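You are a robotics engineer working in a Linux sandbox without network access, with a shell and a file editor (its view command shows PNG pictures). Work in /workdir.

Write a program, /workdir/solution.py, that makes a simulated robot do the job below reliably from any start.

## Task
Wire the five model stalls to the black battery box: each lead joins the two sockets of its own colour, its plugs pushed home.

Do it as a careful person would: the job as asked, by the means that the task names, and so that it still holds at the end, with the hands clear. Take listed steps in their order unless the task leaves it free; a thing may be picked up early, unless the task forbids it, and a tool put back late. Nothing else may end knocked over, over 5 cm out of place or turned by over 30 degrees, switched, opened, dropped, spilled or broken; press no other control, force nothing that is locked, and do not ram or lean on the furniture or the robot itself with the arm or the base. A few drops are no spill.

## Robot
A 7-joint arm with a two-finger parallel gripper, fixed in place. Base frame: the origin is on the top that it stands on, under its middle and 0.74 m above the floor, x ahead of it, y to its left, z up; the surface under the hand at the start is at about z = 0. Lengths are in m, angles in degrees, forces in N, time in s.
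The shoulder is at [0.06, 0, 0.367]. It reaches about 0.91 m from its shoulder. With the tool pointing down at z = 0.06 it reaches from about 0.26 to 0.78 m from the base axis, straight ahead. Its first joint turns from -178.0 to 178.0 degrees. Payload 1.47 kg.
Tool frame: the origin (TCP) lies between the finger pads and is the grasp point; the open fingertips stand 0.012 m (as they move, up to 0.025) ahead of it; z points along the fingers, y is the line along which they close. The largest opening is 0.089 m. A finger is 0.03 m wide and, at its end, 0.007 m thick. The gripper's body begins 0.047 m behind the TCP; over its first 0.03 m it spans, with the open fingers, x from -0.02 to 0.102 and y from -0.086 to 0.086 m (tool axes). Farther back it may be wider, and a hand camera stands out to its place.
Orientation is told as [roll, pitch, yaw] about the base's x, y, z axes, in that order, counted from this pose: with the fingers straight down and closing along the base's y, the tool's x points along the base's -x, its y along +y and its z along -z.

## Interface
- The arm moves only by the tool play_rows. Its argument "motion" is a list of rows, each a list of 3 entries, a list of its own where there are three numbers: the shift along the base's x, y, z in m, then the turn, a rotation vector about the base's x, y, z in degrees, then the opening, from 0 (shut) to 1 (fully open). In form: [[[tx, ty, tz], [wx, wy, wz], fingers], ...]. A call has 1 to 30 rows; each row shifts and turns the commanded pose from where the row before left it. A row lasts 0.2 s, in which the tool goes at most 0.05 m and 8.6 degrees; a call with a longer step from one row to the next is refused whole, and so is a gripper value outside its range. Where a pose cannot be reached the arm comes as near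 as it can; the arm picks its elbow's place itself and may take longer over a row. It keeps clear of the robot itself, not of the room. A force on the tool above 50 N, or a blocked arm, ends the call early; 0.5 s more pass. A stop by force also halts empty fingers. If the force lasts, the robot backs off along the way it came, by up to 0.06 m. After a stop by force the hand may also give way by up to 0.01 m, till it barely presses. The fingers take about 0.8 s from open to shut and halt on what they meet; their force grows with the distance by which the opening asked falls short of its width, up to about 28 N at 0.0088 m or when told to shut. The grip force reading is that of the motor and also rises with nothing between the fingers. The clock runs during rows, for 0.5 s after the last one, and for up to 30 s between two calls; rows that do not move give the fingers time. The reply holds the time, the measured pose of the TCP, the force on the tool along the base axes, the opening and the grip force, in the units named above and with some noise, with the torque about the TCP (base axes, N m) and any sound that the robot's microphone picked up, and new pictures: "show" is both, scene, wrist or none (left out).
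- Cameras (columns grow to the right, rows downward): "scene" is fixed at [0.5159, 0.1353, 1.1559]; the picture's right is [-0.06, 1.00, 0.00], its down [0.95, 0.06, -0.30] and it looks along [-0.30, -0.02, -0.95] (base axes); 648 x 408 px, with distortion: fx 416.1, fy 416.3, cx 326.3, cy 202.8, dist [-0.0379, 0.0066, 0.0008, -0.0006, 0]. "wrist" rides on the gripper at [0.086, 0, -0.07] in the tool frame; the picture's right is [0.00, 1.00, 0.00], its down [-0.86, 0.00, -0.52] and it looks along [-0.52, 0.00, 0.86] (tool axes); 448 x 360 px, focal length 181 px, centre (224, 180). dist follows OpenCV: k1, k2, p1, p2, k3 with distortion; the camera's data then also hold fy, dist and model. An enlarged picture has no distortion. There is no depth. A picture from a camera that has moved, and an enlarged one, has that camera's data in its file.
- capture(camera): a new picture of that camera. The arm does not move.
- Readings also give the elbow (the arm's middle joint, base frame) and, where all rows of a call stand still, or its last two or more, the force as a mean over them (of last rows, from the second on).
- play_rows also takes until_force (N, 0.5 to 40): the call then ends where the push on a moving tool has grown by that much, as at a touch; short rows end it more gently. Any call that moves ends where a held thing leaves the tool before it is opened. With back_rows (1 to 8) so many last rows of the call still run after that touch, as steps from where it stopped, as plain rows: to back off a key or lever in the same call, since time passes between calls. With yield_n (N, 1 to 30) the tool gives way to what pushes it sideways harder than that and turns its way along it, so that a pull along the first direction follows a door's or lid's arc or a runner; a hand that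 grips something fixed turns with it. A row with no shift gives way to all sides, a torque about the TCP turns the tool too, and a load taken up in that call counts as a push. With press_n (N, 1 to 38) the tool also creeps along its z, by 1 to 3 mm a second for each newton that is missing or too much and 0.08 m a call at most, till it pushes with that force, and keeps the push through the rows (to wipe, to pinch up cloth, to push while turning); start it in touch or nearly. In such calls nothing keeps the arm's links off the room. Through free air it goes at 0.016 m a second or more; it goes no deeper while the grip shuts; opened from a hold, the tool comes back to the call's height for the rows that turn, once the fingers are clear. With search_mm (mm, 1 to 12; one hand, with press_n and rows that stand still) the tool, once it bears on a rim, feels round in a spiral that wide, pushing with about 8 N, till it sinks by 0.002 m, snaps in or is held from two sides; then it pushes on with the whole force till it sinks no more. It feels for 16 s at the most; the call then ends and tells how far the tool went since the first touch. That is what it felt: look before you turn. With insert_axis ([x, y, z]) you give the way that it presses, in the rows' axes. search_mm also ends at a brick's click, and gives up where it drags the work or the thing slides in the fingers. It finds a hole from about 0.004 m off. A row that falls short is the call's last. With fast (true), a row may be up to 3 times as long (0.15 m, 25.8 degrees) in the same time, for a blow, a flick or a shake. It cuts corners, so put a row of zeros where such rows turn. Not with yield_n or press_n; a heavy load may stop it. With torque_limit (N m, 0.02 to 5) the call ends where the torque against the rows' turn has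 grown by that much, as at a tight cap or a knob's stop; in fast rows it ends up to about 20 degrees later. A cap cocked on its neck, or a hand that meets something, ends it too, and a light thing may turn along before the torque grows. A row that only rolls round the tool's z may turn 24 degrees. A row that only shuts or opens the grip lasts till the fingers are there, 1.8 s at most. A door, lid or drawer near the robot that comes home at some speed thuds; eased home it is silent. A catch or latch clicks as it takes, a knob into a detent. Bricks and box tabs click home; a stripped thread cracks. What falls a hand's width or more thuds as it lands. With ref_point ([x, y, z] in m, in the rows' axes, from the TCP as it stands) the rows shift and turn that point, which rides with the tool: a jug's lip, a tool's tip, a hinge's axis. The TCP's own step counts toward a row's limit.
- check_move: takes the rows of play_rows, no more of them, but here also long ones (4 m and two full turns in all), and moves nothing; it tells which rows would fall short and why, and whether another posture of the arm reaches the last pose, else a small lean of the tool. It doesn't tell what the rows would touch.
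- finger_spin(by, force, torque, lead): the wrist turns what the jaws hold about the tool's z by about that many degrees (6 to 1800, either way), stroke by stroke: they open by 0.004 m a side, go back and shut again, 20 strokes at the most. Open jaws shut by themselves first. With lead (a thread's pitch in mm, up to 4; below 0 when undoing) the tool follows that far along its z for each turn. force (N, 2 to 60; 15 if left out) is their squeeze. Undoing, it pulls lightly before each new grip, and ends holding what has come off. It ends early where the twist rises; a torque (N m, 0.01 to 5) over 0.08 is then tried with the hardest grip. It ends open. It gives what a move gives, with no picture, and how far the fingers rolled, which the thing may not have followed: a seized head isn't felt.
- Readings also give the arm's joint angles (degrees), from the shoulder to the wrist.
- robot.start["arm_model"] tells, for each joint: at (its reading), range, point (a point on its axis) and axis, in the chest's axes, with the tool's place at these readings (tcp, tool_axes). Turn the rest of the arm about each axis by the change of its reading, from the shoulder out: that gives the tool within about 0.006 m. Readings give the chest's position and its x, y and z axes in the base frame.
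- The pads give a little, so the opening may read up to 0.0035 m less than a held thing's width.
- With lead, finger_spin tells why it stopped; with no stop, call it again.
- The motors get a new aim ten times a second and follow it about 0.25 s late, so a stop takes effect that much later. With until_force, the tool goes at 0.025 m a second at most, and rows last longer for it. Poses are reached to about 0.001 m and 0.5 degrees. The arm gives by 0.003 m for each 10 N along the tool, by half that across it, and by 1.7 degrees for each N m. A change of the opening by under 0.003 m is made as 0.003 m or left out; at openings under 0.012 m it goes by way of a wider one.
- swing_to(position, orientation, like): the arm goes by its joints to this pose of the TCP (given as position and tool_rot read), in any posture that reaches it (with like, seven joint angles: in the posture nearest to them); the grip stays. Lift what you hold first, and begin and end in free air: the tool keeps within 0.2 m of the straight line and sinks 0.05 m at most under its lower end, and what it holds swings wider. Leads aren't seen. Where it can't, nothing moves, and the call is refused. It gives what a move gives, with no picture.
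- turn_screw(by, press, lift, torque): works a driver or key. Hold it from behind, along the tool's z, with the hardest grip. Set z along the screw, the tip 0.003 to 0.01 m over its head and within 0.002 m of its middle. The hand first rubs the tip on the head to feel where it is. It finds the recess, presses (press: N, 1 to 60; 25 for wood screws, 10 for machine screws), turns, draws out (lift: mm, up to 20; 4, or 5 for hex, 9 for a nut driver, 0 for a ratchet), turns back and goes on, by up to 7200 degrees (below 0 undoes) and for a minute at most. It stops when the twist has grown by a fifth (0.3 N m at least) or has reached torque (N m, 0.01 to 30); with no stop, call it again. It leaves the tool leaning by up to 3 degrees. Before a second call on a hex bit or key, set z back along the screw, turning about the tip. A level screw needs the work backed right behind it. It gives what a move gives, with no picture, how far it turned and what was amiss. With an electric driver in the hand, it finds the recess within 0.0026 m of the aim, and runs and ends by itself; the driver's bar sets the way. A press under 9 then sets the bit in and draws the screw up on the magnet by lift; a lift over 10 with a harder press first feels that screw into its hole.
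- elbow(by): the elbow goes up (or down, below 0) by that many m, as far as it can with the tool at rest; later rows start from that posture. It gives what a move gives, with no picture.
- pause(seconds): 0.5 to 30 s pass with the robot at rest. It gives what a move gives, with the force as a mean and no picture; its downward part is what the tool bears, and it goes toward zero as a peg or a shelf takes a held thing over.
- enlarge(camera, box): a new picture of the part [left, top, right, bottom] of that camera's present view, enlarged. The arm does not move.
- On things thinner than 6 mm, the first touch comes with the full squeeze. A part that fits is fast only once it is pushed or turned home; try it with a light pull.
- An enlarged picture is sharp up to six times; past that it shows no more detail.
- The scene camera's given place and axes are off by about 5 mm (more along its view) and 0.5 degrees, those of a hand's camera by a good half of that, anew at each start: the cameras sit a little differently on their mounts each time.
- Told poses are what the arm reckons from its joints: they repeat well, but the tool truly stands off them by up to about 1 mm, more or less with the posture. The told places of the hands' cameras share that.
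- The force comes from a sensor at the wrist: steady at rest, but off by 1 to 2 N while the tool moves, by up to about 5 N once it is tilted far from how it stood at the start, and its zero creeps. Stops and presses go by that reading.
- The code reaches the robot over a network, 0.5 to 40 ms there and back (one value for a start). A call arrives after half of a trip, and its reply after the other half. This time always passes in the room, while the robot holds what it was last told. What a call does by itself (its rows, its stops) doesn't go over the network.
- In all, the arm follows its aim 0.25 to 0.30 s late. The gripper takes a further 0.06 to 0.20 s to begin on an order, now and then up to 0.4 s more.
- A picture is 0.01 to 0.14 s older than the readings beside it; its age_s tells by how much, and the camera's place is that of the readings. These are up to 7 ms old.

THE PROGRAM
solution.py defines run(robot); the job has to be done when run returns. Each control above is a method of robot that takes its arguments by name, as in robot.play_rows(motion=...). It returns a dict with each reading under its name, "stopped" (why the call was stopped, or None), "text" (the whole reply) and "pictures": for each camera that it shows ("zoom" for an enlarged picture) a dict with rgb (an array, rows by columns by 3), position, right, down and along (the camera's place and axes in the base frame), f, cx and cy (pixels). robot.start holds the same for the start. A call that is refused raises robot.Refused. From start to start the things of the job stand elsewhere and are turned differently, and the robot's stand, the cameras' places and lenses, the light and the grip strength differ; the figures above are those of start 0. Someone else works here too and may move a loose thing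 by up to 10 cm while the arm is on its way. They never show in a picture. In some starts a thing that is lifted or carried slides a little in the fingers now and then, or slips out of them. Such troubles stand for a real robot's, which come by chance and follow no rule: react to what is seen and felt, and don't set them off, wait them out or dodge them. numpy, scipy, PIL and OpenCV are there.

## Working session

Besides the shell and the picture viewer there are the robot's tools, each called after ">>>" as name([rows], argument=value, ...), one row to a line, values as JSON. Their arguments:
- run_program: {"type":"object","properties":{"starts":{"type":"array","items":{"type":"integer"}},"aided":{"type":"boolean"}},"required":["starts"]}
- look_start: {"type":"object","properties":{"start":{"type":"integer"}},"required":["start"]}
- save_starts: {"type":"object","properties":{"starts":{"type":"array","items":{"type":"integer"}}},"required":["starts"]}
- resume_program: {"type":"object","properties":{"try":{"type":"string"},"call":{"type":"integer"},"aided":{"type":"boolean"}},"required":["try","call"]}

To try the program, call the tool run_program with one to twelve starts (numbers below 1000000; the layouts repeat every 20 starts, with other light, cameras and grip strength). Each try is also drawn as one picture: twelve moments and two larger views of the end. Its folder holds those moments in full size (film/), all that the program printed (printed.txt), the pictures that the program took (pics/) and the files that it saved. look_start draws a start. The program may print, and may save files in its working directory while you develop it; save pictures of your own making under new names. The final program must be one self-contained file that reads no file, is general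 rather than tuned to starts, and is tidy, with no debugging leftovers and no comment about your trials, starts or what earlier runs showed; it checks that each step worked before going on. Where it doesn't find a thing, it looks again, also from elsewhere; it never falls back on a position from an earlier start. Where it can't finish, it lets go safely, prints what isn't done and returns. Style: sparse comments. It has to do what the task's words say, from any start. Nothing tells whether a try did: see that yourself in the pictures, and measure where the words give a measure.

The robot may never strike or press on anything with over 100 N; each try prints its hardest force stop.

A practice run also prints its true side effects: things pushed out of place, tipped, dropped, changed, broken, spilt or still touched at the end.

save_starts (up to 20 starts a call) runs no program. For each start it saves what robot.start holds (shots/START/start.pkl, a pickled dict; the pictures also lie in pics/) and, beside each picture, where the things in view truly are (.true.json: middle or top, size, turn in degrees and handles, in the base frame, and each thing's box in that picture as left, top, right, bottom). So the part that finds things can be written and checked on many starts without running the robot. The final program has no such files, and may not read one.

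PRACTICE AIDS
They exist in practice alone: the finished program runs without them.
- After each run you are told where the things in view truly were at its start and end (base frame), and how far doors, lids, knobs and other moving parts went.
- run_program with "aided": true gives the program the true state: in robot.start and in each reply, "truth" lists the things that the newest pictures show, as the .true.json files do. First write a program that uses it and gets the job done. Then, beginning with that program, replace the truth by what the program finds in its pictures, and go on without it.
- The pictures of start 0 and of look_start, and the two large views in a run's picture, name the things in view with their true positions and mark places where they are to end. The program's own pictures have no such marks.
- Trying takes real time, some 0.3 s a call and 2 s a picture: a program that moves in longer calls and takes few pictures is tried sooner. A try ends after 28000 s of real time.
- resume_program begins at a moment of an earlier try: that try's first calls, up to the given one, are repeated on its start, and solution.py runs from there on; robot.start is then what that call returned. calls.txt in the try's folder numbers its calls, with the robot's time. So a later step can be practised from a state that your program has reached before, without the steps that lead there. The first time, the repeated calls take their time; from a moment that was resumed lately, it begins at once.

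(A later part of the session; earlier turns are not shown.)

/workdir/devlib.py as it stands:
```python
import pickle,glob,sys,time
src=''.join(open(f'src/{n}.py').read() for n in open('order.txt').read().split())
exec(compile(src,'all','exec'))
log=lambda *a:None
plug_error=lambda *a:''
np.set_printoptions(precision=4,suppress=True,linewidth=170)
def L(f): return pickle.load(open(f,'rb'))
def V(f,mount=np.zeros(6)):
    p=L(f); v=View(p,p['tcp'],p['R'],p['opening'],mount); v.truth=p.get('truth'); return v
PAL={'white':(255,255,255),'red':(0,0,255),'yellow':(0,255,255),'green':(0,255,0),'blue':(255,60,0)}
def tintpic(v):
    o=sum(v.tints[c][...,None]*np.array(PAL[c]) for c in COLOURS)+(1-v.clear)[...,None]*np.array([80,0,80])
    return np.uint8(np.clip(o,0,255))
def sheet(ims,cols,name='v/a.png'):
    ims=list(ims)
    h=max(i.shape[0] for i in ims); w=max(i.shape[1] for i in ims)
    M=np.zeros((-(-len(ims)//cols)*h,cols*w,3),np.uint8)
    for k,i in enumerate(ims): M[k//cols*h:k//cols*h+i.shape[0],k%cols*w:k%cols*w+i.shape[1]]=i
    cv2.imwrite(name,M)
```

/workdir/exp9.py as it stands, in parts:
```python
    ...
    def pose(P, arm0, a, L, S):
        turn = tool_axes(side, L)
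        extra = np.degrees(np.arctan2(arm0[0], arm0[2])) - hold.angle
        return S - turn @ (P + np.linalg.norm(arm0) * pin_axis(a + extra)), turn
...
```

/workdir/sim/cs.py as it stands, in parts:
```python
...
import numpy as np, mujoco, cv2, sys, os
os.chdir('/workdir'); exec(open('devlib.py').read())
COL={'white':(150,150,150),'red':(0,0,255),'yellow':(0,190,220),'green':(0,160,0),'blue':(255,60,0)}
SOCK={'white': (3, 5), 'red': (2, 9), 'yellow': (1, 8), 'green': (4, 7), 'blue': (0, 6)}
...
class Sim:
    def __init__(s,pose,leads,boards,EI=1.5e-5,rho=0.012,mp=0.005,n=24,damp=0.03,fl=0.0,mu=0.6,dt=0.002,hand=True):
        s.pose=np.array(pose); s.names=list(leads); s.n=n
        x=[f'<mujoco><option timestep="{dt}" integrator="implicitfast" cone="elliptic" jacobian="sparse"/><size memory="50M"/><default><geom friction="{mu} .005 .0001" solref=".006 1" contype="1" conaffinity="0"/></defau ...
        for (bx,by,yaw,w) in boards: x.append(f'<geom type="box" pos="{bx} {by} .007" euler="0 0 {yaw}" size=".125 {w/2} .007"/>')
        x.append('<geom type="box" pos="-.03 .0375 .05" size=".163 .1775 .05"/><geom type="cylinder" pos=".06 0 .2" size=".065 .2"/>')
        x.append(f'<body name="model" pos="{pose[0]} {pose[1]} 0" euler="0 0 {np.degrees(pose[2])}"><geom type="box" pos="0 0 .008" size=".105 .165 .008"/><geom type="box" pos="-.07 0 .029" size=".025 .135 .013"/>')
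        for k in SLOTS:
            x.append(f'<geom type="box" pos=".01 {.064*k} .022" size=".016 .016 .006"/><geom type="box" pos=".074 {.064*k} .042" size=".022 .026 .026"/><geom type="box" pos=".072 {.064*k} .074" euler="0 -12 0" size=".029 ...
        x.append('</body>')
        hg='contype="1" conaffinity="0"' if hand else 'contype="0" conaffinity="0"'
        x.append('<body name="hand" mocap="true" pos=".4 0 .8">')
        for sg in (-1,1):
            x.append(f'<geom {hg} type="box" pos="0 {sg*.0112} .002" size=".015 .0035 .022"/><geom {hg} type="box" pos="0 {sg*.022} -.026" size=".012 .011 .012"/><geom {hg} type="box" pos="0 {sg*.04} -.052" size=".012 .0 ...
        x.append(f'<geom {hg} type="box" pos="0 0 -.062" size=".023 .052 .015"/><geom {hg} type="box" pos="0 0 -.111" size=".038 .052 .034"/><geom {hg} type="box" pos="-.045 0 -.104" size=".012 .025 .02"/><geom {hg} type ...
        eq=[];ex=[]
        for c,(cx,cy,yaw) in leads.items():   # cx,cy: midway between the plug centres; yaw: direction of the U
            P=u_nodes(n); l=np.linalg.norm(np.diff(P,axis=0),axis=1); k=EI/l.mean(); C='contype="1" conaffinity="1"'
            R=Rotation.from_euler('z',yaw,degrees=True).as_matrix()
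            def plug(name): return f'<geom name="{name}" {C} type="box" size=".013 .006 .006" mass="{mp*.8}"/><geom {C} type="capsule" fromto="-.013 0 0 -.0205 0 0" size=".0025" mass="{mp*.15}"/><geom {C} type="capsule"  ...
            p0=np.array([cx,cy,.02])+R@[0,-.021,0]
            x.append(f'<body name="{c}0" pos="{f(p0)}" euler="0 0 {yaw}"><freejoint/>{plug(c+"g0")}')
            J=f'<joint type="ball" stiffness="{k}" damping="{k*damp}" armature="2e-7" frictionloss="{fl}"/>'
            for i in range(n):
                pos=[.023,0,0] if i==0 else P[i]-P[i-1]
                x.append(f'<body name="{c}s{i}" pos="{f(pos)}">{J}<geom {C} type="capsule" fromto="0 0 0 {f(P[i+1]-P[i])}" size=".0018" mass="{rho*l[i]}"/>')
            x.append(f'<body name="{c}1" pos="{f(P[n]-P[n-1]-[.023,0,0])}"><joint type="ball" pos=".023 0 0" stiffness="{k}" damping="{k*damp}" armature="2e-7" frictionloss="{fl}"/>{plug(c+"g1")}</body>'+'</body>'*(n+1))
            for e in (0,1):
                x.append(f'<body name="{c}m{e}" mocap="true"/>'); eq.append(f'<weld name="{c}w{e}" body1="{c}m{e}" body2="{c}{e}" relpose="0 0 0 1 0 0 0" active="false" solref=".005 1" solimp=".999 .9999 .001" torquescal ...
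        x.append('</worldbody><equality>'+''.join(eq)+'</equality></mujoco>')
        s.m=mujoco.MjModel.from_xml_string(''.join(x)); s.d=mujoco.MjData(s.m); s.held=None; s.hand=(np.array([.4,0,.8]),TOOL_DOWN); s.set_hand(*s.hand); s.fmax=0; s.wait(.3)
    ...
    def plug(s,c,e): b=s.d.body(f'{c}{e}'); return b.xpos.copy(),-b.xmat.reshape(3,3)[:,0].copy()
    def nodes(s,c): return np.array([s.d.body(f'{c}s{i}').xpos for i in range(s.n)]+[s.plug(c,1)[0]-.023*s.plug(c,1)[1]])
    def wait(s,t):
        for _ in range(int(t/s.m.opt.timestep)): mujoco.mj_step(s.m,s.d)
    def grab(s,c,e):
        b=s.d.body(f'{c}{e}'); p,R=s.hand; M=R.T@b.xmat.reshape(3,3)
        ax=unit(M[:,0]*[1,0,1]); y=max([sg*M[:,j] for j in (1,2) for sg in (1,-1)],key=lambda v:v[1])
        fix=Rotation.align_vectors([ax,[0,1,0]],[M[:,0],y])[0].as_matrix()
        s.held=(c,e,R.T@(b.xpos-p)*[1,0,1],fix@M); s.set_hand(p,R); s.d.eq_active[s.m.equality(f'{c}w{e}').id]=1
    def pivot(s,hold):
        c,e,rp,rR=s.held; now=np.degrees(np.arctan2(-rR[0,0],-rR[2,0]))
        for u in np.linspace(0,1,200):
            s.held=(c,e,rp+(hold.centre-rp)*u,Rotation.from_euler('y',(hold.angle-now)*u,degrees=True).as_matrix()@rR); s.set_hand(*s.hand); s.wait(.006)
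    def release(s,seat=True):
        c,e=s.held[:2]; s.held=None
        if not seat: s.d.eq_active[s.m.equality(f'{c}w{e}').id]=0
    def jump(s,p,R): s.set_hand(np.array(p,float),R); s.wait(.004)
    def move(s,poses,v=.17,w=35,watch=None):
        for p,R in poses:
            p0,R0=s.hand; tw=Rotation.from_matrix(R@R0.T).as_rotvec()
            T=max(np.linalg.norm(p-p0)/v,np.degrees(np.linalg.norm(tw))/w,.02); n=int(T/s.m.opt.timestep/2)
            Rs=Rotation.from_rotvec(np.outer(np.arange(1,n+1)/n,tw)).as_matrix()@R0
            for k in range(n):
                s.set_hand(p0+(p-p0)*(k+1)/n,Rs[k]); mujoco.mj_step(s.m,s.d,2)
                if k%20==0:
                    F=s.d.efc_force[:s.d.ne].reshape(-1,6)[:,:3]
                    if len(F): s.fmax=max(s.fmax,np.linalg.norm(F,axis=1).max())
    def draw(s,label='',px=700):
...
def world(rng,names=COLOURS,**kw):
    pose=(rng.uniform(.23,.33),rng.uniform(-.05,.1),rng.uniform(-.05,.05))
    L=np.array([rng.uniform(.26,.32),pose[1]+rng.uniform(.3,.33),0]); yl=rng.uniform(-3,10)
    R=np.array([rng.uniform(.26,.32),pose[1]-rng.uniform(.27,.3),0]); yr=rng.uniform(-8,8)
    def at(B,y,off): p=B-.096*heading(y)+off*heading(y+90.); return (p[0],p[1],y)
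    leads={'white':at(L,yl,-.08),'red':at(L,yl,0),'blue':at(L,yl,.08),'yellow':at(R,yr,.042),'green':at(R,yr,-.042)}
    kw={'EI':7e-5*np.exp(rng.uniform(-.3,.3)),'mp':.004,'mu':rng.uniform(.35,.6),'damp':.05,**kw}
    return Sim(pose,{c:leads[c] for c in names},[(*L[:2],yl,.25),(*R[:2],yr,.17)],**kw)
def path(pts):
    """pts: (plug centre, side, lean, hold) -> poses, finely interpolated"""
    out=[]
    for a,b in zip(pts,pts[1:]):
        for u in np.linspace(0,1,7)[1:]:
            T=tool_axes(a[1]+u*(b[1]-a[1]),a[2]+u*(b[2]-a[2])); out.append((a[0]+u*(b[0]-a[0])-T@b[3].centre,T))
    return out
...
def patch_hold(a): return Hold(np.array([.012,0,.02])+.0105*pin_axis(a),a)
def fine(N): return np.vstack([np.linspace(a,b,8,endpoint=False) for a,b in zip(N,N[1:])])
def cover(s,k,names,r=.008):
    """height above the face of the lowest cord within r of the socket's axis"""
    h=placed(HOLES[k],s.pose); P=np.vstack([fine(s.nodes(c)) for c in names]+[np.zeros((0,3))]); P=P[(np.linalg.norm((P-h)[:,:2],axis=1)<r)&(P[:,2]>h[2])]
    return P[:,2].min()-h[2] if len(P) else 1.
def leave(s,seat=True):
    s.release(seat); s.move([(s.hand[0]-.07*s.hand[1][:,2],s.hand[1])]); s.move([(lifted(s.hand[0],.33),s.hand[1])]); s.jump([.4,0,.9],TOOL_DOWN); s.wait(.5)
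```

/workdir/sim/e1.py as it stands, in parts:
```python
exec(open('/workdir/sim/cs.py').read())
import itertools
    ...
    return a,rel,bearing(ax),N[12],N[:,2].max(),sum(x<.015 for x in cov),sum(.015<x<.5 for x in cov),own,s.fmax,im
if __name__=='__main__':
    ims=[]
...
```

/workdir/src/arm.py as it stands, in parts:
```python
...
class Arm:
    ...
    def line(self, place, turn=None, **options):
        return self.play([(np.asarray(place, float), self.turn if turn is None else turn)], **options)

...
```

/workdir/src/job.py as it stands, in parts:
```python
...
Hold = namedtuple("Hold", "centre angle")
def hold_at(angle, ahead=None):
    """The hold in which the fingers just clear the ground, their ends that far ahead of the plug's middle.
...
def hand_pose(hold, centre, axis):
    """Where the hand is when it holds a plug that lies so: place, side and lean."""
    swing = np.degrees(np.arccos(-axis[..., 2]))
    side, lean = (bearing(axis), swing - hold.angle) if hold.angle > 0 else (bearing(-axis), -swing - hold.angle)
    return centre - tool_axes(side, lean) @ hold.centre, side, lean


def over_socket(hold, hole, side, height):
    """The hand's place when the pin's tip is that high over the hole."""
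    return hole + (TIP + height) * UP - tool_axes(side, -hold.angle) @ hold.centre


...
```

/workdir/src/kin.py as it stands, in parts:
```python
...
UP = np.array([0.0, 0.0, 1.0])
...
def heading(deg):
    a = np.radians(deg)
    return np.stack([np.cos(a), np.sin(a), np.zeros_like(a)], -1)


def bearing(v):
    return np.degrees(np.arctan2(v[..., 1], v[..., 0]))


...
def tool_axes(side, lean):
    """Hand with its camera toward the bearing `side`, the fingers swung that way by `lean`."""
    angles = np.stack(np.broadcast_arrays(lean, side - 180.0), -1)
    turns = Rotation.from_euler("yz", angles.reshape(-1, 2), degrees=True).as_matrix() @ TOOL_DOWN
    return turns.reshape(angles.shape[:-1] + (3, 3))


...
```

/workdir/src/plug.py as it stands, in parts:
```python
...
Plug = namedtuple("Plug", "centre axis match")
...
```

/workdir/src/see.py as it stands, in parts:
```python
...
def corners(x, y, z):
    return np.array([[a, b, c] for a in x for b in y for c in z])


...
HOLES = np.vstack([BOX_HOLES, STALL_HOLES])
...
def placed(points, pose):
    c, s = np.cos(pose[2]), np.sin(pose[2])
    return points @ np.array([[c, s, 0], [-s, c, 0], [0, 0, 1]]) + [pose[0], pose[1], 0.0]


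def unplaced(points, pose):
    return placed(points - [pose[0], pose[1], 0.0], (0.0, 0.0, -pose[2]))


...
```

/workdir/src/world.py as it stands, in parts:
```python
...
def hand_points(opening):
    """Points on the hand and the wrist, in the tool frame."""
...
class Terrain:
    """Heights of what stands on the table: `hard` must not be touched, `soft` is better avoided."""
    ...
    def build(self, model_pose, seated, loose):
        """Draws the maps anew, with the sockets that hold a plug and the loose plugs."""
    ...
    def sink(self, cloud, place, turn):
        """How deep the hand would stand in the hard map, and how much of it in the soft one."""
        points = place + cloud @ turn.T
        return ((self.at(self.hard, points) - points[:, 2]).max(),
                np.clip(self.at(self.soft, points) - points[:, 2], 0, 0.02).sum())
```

View /workdir/v/a.png

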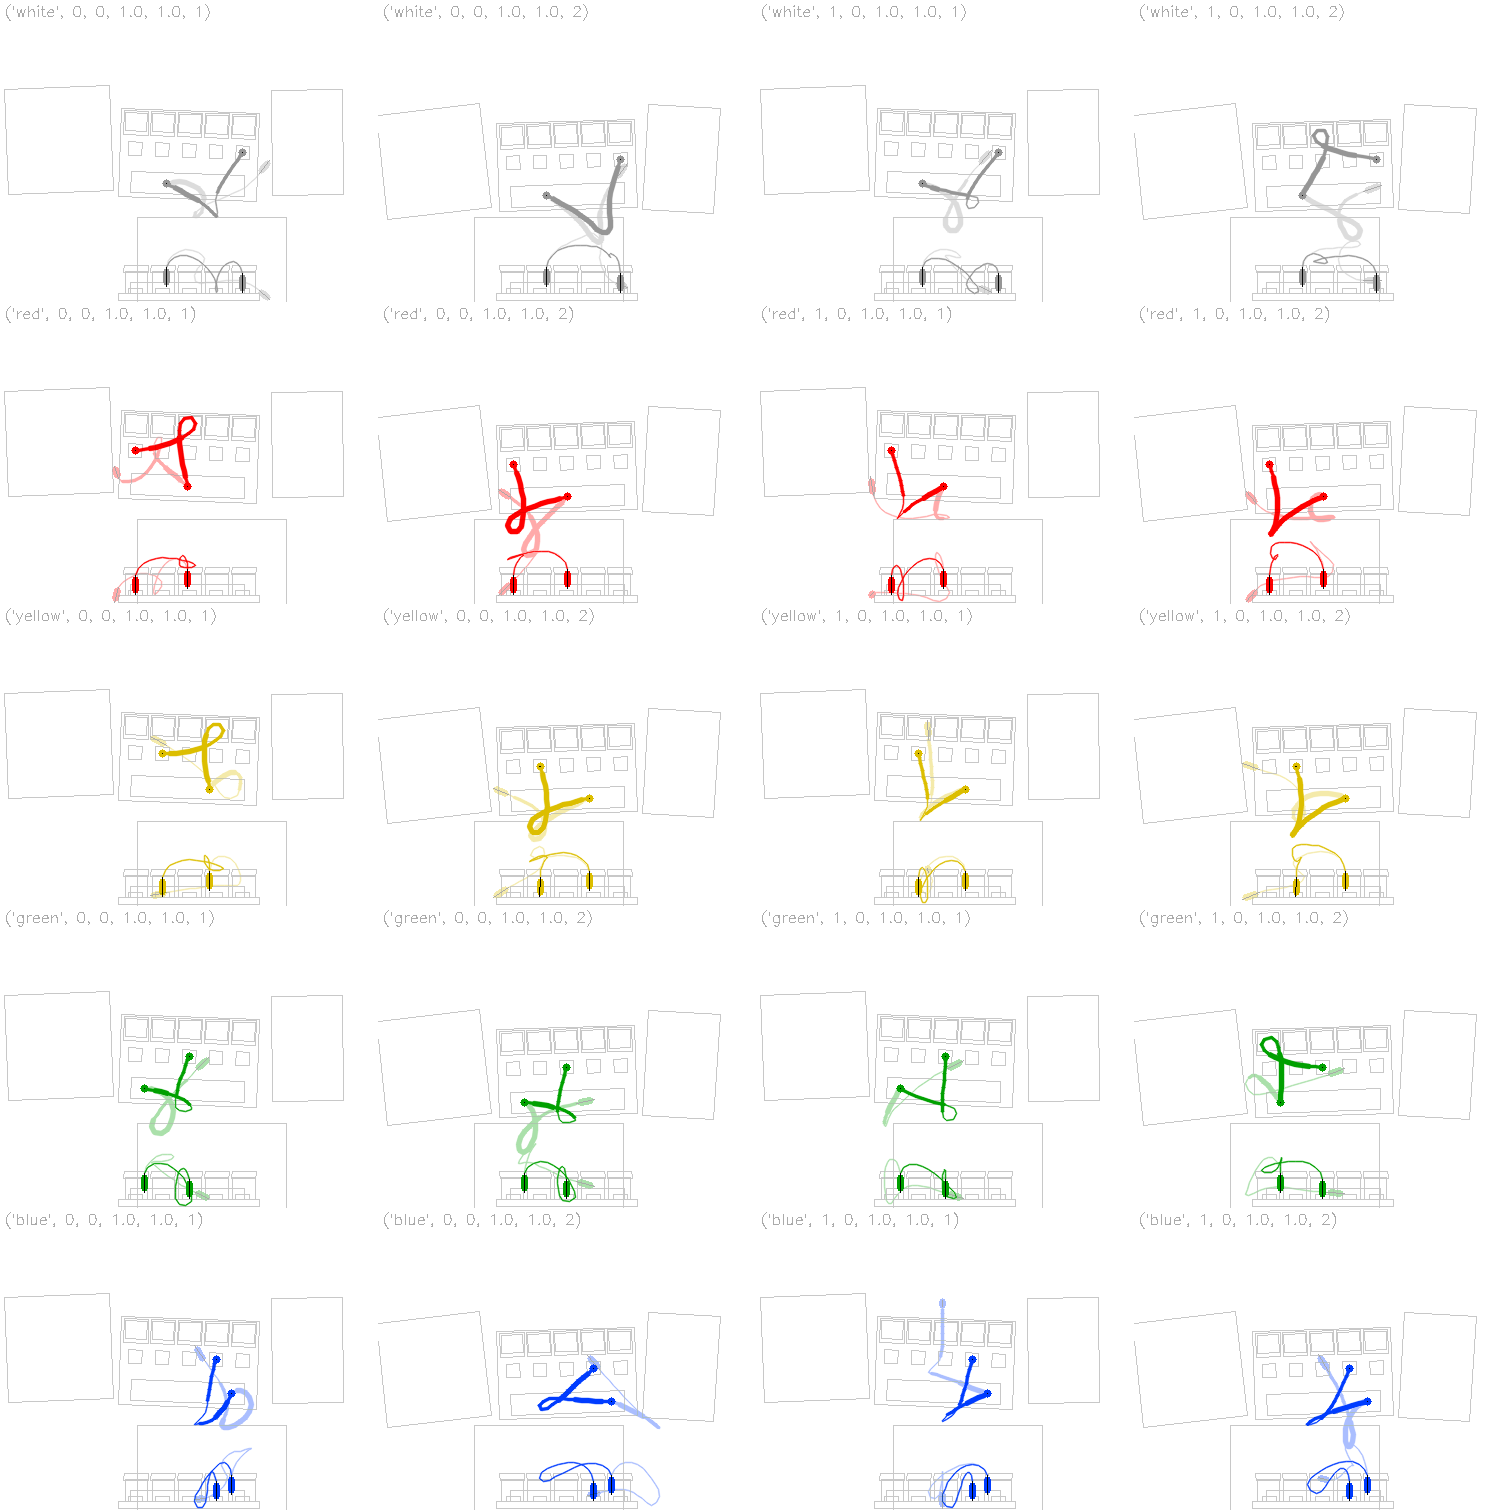

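```bash
cd /workdir && python3 - <<'E'
s=open('sim/cs.py').read()
s=s.replace('''<geom {C} type="capsule" fromto="-.013 0 0 -.0205 0 0"''','''<geom name="{name}p" {C} type="capsule" fromto="-.013 0 0 -.0205 0 0"''')
s=s.replace("s.fmax=max(s.fmax,np.linalg.norm(F,axis=1).max())","s.fmax=max(s.fmax,np.linalg.norm(F,axis=1).max())")
s=s.replace("    def release(s,seat=True):","    def enter(s): c,e=s.held[:2]; s.m.geom_conaffinity[s.m.geom(f'{c}g{e}p').id]=0\n    def release(s,seat=True):")
s=s.replace("s.names=list(leads); s.n=n","s.names=list(leads); s.n=n; s.boards=boards")
s+='''
def terrain_of(s,seated=(),loose=()):
    t=Terrain.__new__(Terrain); t.clutter=np.zeros(np.int32(np.round((t.HIGH-t.LOW)/t.CELL)),np.float32)
    t.boards=[placed(corners((-.125,.125),(-w/2,w/2),[0]),(x,y,np.radians(a)))[:,:2] for x,y,a,w in s.boards]; t.build(s.pose,seated,loose); return t
OPEN=hand_points(.022)
def trapped(s,k):
    h=placed(HOLES[k],s.pose); P=np.vstack([fine(s.nodes(c)) for c in s.names])-h
    return bool(((np.linalg.norm(P[:,:2],axis=1)<.0075)&(P[:,2]>0)&(P[:,2]<.008)).any())
def insert(s,k,side,hold,stir):
    hole=placed(HOLES[k],s.pose); T=tool_axes(side,-hold.angle); at=lambda h,d=0:(over_socket(hold,hole,side,h)+d,T)
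    before=cover(s,k,s.names); s.move([at(.03),at(.0015)],v=.06)
    if stir: s.move([at(.0015,stir*min(1,a/200)*heading(1.*a)) for a in range(30,601,30)]+[at(.0015)],v=.06); s.wait(.7)
    s.enter(); s.move([at(-.006)],v=.03); bad=trapped(s,k); s.move([at(-.0095 if not bad else -.0062)],v=.03); return before,bad
'''
open('sim/cs.py','w').write(s)
E
cat > sim/e2.py <<'E'
exec(open('/workdir/sim/cs.py').read())
from multiprocessing import Pool
def lay_a(s,c,e,side,trail,H,r,low,stir):
    k=SOCK[c][0]; hole=placed(HOLES[k],s.pose); p,ax=s.plug(c,e); hold=hold_at(30.); st=hand_pose(hold,p,heading(bearing(ax)))
    s.jump(st[0],tool_axes(*st[1:])); s.grab(c,e)
    s0=st[1]%360-(360 if p[1]<s.pose[1] else 0); land=(hole+r*heading(trail))*[1,1,0]
    pts=[(p,s0,60,hold),(p+.05*UP,s0,60,hold)]
    if H: pts+=[(np.array([max(.3,p[0]),p[1],H]),(s0+side)/2,0,hold),(land+H*UP,side,-30,hold),(land+low*UP,side,-30,hold)]
    else: pts+=[(np.array([p[0]+.03,p[1],.2]),(s0+side)/2,0,hold)]
    s.move(path(pts[:2])); s.fmax=0
    s.move(path(pts[1:]+[(hole+.14*UP,side,-30,hold),(hole+.07*UP,side,-30,hold)])); F=s.fmax
    res=insert(s,k,side,hold,stir); s.fmax=0; leave(s); return (*res,F,s.fmax)
def lay_b(s,c,e,side,back,stir,a=12.):
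    k=SOCK[c][1]; hole=placed(HOLES[k],s.pose); anchor=s.plug(c,1-e)[0]; p,ax=s.plug(c,e); h0,h1=patch_hold(90.),patch_hold(a)
    st=hand_pose(h0,p,heading(bearing(ax))); s.jump(st[0],tool_axes(*st[1:])); s.grab(c,e); s0=st[1]
    edge=placed(np.array([.03,HOLES[k,1],.085]),s.pose); rel=unplaced(p,s.pose)
    q=placed(np.array([max(rel[0],back),rel[1],.2]),s.pose); q=anchor+(q-anchor)*min(1,.33/np.linalg.norm(q-anchor))
    s.move(path([(p,s0,0,h0),(p+.05*UP,s0,0,h0)])); s.fmax=0
    s.move(path([(p+.05*UP,s0,0,h0),(q,s0/2,-20,h0),(edge+.16*UP+.03*heading(0.),0,-40,h0),(edge,0,-40,h0)]))
    s.pivot(h1); s.move(path([(edge,0,-40,h1),(edge,0,-a,h1),(hole+.1*UP,side,-a,h1)])); F=s.fmax
    res=insert(s,k,side,h1,stir); s.fmax=0; leave(s); return (*res,F,s.fmax)
def graspable(s,c,e,seated):
    p,ax=s.plug(c,e); t=terrain_of(s,seated,[Plug(*s.plug(o,j),1) for o in s.names if o!=c for j in (0,1) if s.plug(o,j)[1][2]>-.9])
    pl,sd,ln=hand_pose(patch_hold(90.),p,ax); return t.sink(OPEN,pl+.001*UP,tool_axes(sd,ln))[0]<.002
def job(a):
    V,seed=a; s=world(np.random.default_rng(seed)); out=[]; seated=[]; faint=None
    for c in V['order']:
        b,k=SOCK[c]; th=bearing(HOLES[k]-HOLES[b]); d=[abs(s.plug(c,e)[0][1]-s.pose[1]) for e in (0,1)]
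        e=int(np.argmin(d)) if V.get('inner',1) else int(np.argmax(d))
        trail,H,r,low=V['lay'][c]
        A=lay_a(s,c,e,V.get('sa',{}).get(c,0),trail,H,r,low,V['stir']); seated.append(b); p,ax=s.plug(c,1-e)
        ok=graspable(s,c,1-e,seated); rel=unplaced(p,s.pose)
        im=s.draw('',480); faint=im if faint is None else np.minimum(faint,im)
        B=lay_b(s,c,1-e,np.sign(th)*V['sb'],V['back'],V['stir']); seated.append(k)
        out.append([ok,*rel,bearing(ax),np.degrees(np.arcsin(ax[2])),*A,*B])
    return np.array(out,float),np.minimum(255-(255-faint)//4,s.draw(str(seed),480))
def study(V,n=8,show=True):
    R=Pool(2).map(job,[(V,k) for k in range(n)]); X=np.array([r[0] for r in R])
    for i,c in enumerate(V['order']):
        x=X[:,i]; print(f'{c:6} ok {x[:,0].sum():.0f}/{n} B',x[:,1:6].mean(0).round(2),'+-',x[:,1:3].std(0).round(2),*[f"| low {(y[:,0]<.015).sum()} high {((y[:,0]>=.015)&(y[:,0]<.5)).sum()} trap {y[:,1].sum():.0f} F>2 {(y[:,2]>2).sum()} hook {(y[:,3]>2).sum()}" for y in (x[:,6:10],x[:,10:14])])
    if show: sheet([r[1] for r in R[:8]],4)
if __name__=='__main__':
    study(dict(order=['yellow','white','red','green','blue'],lay=dict(yellow=(-80,0,0,0),white=(80,0,0,0),red=(80,0,0,0),green=(60,.44,.3,.2),blue=(-60,.44,.3,.2)),stir=0,sb=60,back=.13))
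E
time python3 sim/e2.py
```

```text
yellow ok 7/8 B [ -0.08  -0.26   0.02 -95.93   0.02] +- [0.05 0.02] | low 1 high 7 trap 1 F>2 0 hook 0 | low 0 high 8 trap 0 F>2 1 hook 0
white  ok 6/8 B [ -0.09   0.24   0.02 104.97  -0.37] +- [0.05 0.03] | low 1 high 7 trap 5 F>2 0 hook 0 | low 0 high 8 trap 0 F>2 0 hook 0
red    ok 5/8 B [-0.11  0.26  0.02 97.04 -0.34] +- [0.03 0.02] | low 0 high 8 trap 3 F>2 0 hook 0 | low 0 high 8 trap 0 F>2 0 hook 0
green  ok 8/8 B [-0.01  0.34  0.02 69.33 -3.36] +- [0.02 0.06] | low 0 high 8 trap 7 F>2 0 hook 0 | low 0 high 8 trap 0 F>2 0 hook 0
blue   ok 2/8 B [ -0.    -0.29   0.02 -16.02 -11.09] +- [0.02 0.14] | low 0 high 8 trap 1 F>2 0 hook 0 | low 0 high 8 trap 0 F>2 0 hook 0
real	6m3.765s
user	11m58.702s
sys	0m0.273s
```

View /workdir/v/a.png

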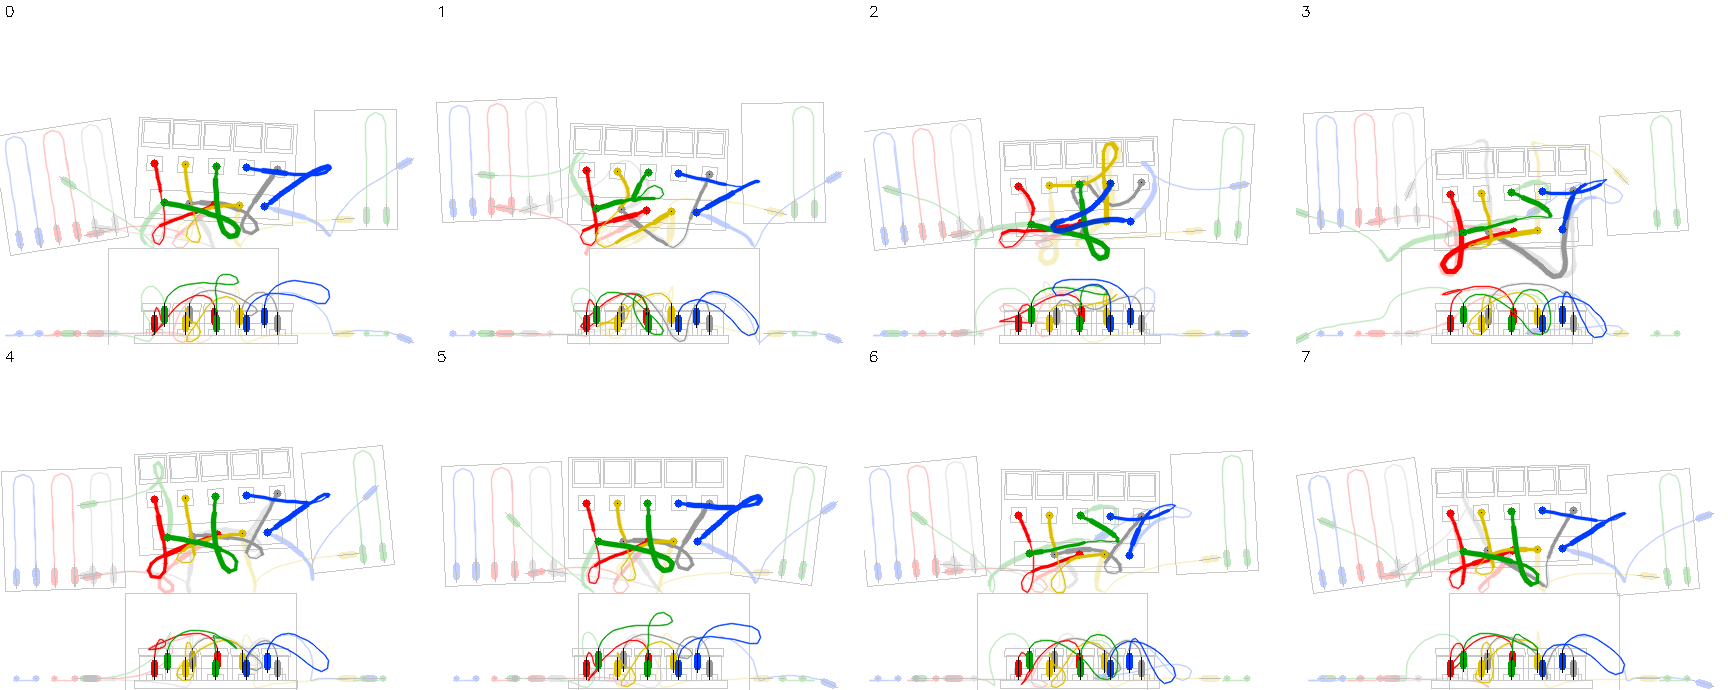

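```bash
cd /workdir && cat > sim/e3.py <<'E'
import sys; src=open('/workdir/sim/e2.py').read().split("if __name__")[0]; exec(src)
study(dict(order=['yellow','white','red','green','blue'],lay=dict(yellow=(-80,0,0,0),white=(80,0,0,0),red=(80,0,0,0),green=(60,.44,.3,.2),blue=(-60,.44,.3,.2)),stir=0.016,sb=60,back=.13),show=False)
E
(python3 sim/e3.py > sim/e3.out 2>&1 &); grep -h "held" runs/0{19,20}_*/log.txt | wc -l; grep -H "held \(done\|gripped\|over\)" runs/0{19,20}_*/log.txt | grep tilt | cut -c6-150 | sed 's/log.txt://; s/world.*pic/pic/' | head -40
```

```text
99
019_start0/  held gripped [20.5 -0.2 19.9] a 90.1 tilt 90 lean -0.1 pic 13
019_start3/  held gripped [24.8  0.1 19.9] a 90.1 tilt 90 lean -0.1 pic 13
019_start4/  held gripped [21.3 -0.3 20.1] a 90.0 tilt 90 lean 0.0 pic 17
019_start7/  held gripped [22.1 -0.3 23.2] a 85.1 tilt 90 lean 4.9 pic 15
020_start0/  held gripped [23.4 -0.1 18.9] a 83.9 tilt 84 lean 0.1 pic 22
020_start0/  held over [22.5  0.2 18.4] a 86.4 tilt 41 lean -45.4 pic 24
020_start0/  held done [17.6  0.4 12.7] a 111.9 tilt 89 lean -22.9 pic 30
020_start3/  held gripped [20.6 -0.  25. ] a 92.3 tilt 84 lean -8.3 pic 22
020_start3/  held over [20.1  0.2 25.4] a 93.0 tilt 53 lean -40.0 pic 24
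020_start3/  held done [ 9.2 -0.3 36. ] a 22.1 tilt 1 lean -23.1 pic 30
020_start4/  held gripped [25.7  0.2 20.1] a 90.0 tilt 90 lean -0.0 pic 22
020_start4/  held over [25.1 -0.5 19.8] a 90.0 tilt 50 lean -40.0 pic 24
020_start4/  held done [17.   0.8 34. ] a 22.1 tilt 1 lean -23.1 pic 30
020_start7/  held gripped [20.  -0.2 26.7] a 69.3 tilt 75 lean 5.7 pic 22
020_start7/  held over [19.9  0.4 27.4] a 69.0 tilt 29 lean -40.0 pic 24
020_start7/  held done [13.8  0.3 21.7] a 93.8 tilt 71 lean -22.8 pic 30
020_start7/  held gripped [24.9  0.  19.7] a 90.0 tilt 90 lean 0.0 pic 43
020_start7/  held over [25.2 -0.1 20.2] a 90.1 tilt 50 lean -40.1 pic 45
020_start7/  held done [17.6 -0.3 32.6] a 20.1 tilt 3 lean -23.1 pic 51
```

```bash
cd /workdir && cat > t14.py <<'E'
exec(open('devlib.py').read())
ims=[]
for r,ks in [('020_start4',(22,24,27,30)),('020_start3',(22,30)),('020_start7',(43,45,51)),('019_start0',(13,)),('020_start4',(13,18))]:
    for k in ks:
        im=L(f'runs/{r}/v{k:03d}.pkl')['rgb'][...,::-1].copy(); cv2.putText(im,f'{r[4:]} {k}',(4,18),0,.6,(255,255,0),2); ims.append(im)
sheet(ims,4)
E
python3 t14.py
```

```text
(no output)
```

View /workdir/v/a.png

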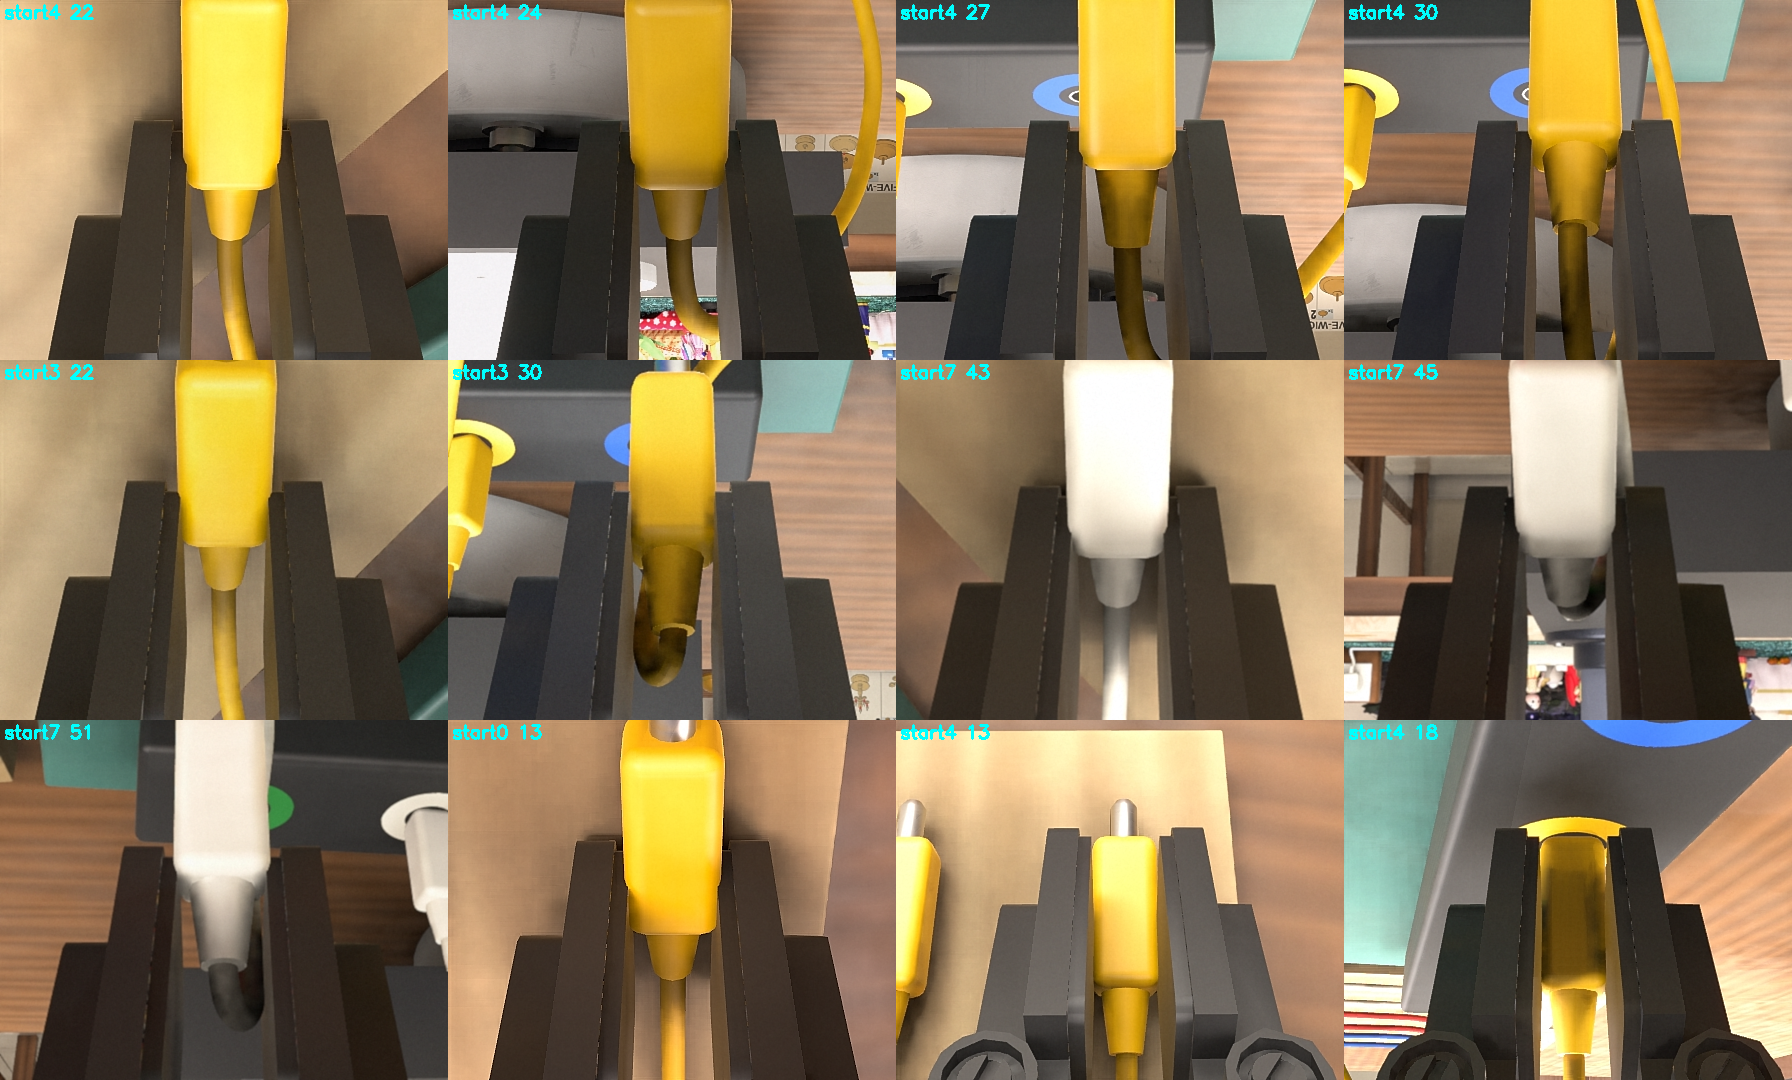

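```bash
cd /workdir && while pgrep -f sim/e3.py >/dev/null; do sleep 5; done; cat sim/e3.out
```

```text
yellow ok 7/8 B [ -0.08  -0.25   0.02 -95.46   0.03] +- [0.05 0.02] | low 1 high 7 trap 0 F>2 0 hook 0 | low 0 high 8 trap 0 F>2 0 hook 0
white  ok 6/8 B [ -0.09   0.23   0.02 106.73   0.03] +- [0.05 0.03] | low 0 high 8 trap 1 F>2 0 hook 0 | low 0 high 8 trap 0 F>2 0 hook 0
red    ok 5/8 B [-0.11  0.26  0.02 94.95  0.02] +- [0.03 0.02] | low 0 high 8 trap 0 F>2 0 hook 0 | low 0 high 8 trap 0 F>2 0 hook 0
green  ok 8/8 B [ 0.01  0.33  0.02 75.49 -3.4 ] +- [0.01 0.06] | low 0 high 8 trap 4 F>2 0 hook 0 | low 0 high 8 trap 0 F>2 0 hook 0
blue   ok 2/8 B [  0.    -0.37   0.01 -57.96 -12.11] +- [0.01 0.02] | low 0 high 8 trap 0 F>2 0 hook 0 | low 0 high 8 trap 0 F>2 0 hook 0
```

```bash
cd /workdir && cat > sim/e4.py <<'E'
import sys,pickle; src=open('/workdir/sim/e2.py').read().split("if __name__")[0]; exec(src)
_ins=insert; SAVE=[]
def insert(s,k,side,hold,stir):
    if k in (3,2,4,0):
        st=np.zeros(mujoco.mj_stateSize(s.m,mujoco.mjtState.mjSTATE_INTEGRATION)); mujoco.mj_getState(s.m,s.d,st,mujoco.mjtState.mjSTATE_INTEGRATION)
        SAVE.append((k,side,tuple(hold),st,s.held,s.hand,s.m.geom_conaffinity.copy()))
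    return _ins(s,k,side,hold,stir)
def go(seed):
    SAVE.clear(); job((dict(order=['yellow','white','red','green'],lay=dict(yellow=(-80,0,0,0),white=(80,0,0,0),red=(80,0,0,0),green=(60,.44,.3,.2)),stir=0.016,sb=60,back=.13),seed)); return [(seed,*x) for x in SAVE]
pickle.dump(sum(Pool(2).map(go,range(10)),[]),open('sim/states.pkl','wb'))
E
time python3 sim/e4.py
cat > sim/e5.py <<'E'
exec(open('/workdir/sim/cs.py').read())
from multiprocessing import Pool
S=pickle.load(open('sim/states.pkl','rb'))
def load(i):
    seed,k,side,hold,st,held,hand,aff=S[i]; s=world(np.random.default_rng(seed)); mujoco.mj_setState(s.m,s.d,st,mujoco.mjtState.mjSTATE_INTEGRATION)
    s.held,s.hand=held,hand; s.m.geom_conaffinity[:]=aff; mujoco.mj_forward(s.m,s.d); return s,k,side,Hold(*hold)
def closeup(s,k,label):
    h=placed(HOLES[k],s.pose); im=np.full((240,480,3),255,np.uint8)
    for o,pr in ((0,lambda d:np.stack([-d[...,1],-d[...,0]],-1)),(240,lambda d:np.stack([d[...,0],.04-d[...,2]],-1))):
        P=lambda p:tuple(np.int32(pr(p-h)*1400+[120+o,120]).tolist())
        cv2.polylines(im,[cv2.convexHull(np.array([P(p) for p in h+corners((-.025,.025),(-.03,.03),(-.026,0))]))],True,(0,0,0))
        for c in s.names:
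            N=fine(s.nodes(c)); N=N[np.abs(N-h)[:,:2].max(1)<.08]
            for p in N: cv2.circle(im,P(p),2,COL[c],-1)
            for e in (0,1):
                p,a=s.plug(c,e)
                if np.abs(p-h)[:2].max()<.08: cv2.line(im,P(p-.01*a),P(p+.01*a),COL[c],12)
    cv2.putText(im,label,(4,14),0,.5,(0,0,0)); return im
def one(i):
    s,k,side,hold=load(i); a=closeup(s,k,f'{i} before'); _,bad=insert(s,k,side,hold,.016); return bad,a,closeup(s,k,'after')
if __name__=='__main__':
    R=Pool(2).map(one,range(len(S))); print([i for i,r in enumerate(R) if r[0]]); sheet([x for r in R if r[0] for x in r[1:]][:12],4)
E
time python3 sim/e5.py
```

```text
Still running in the background as job /tmp/bash_jobs.1000/3b985180c136 (pid 6611).
```

View /workdir/v/a.png

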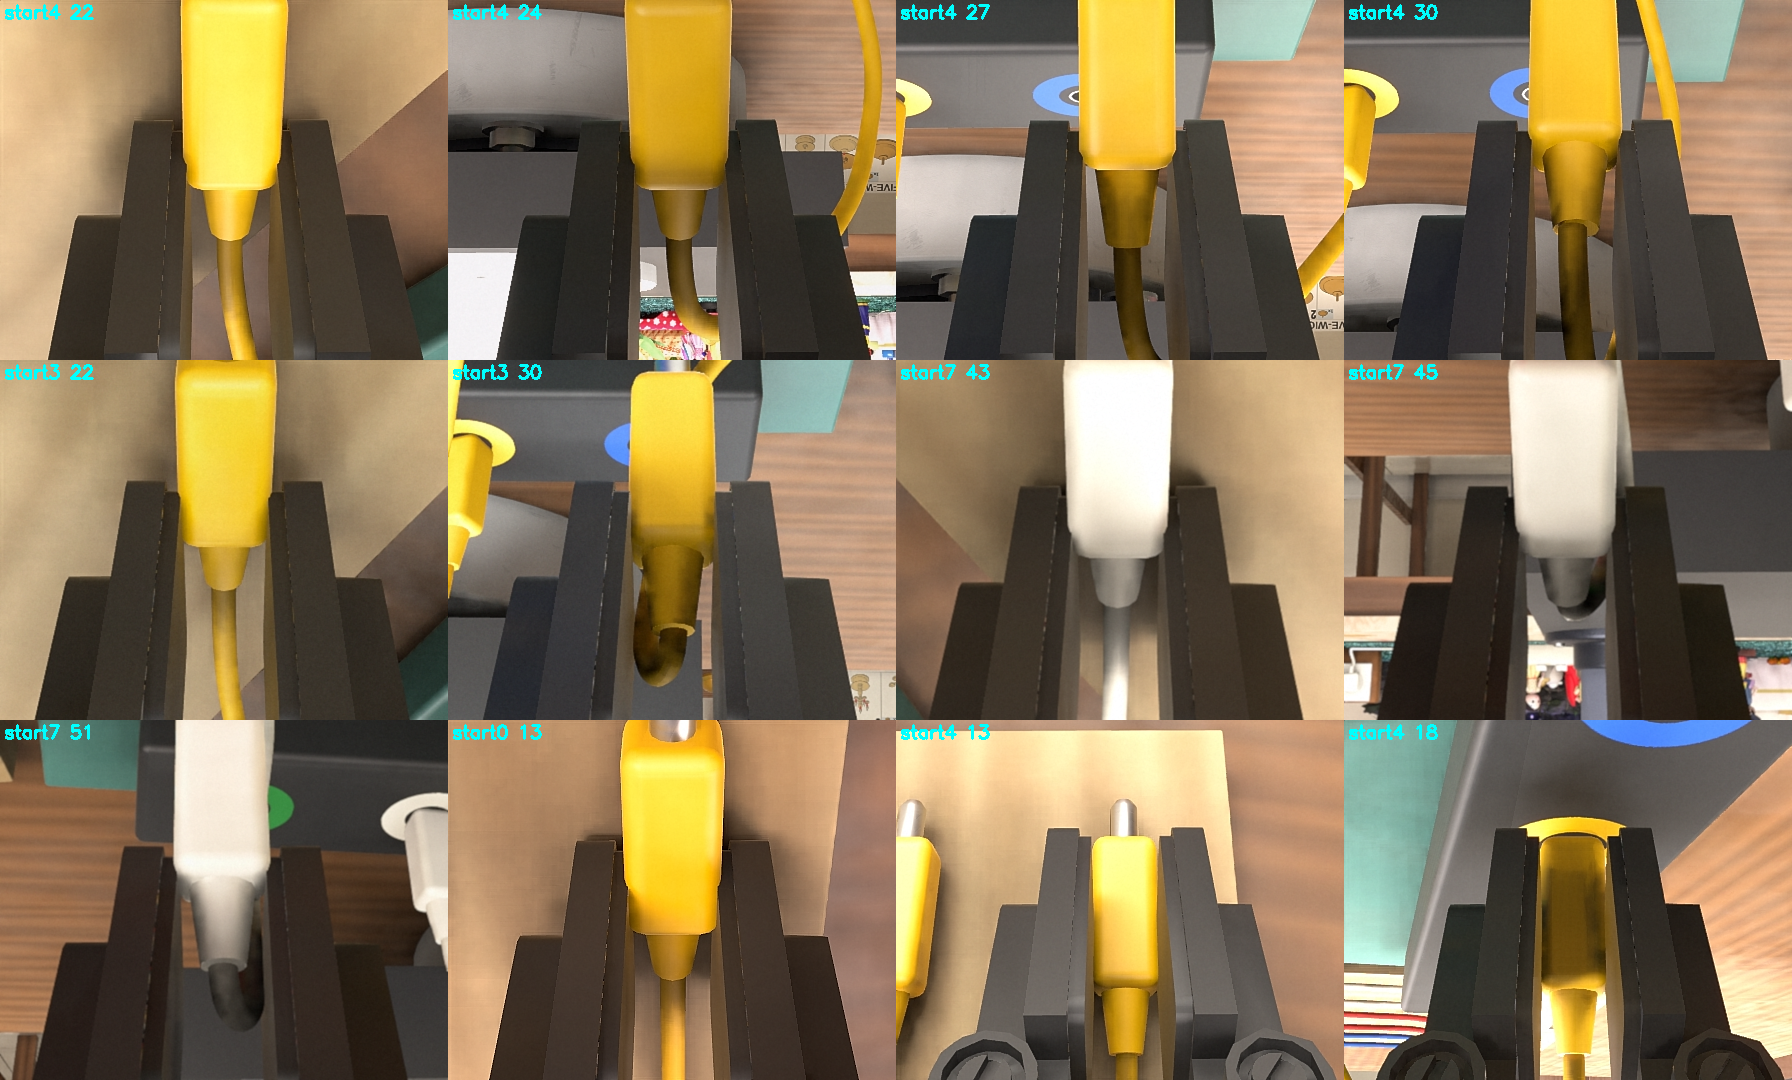

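```bash
cat /tmp/bash_jobs.1000/3b985180c136/stdout /tmp/bash_jobs.1000/3b985180c136/stderr
```

```text
[2, 5, 12, 14, 17, 29]

real	10m34.252s
user	17m53.950s
sys	0m0.438s

real	1m30.979s
user	2m49.932s
sys	0m0.209s
```

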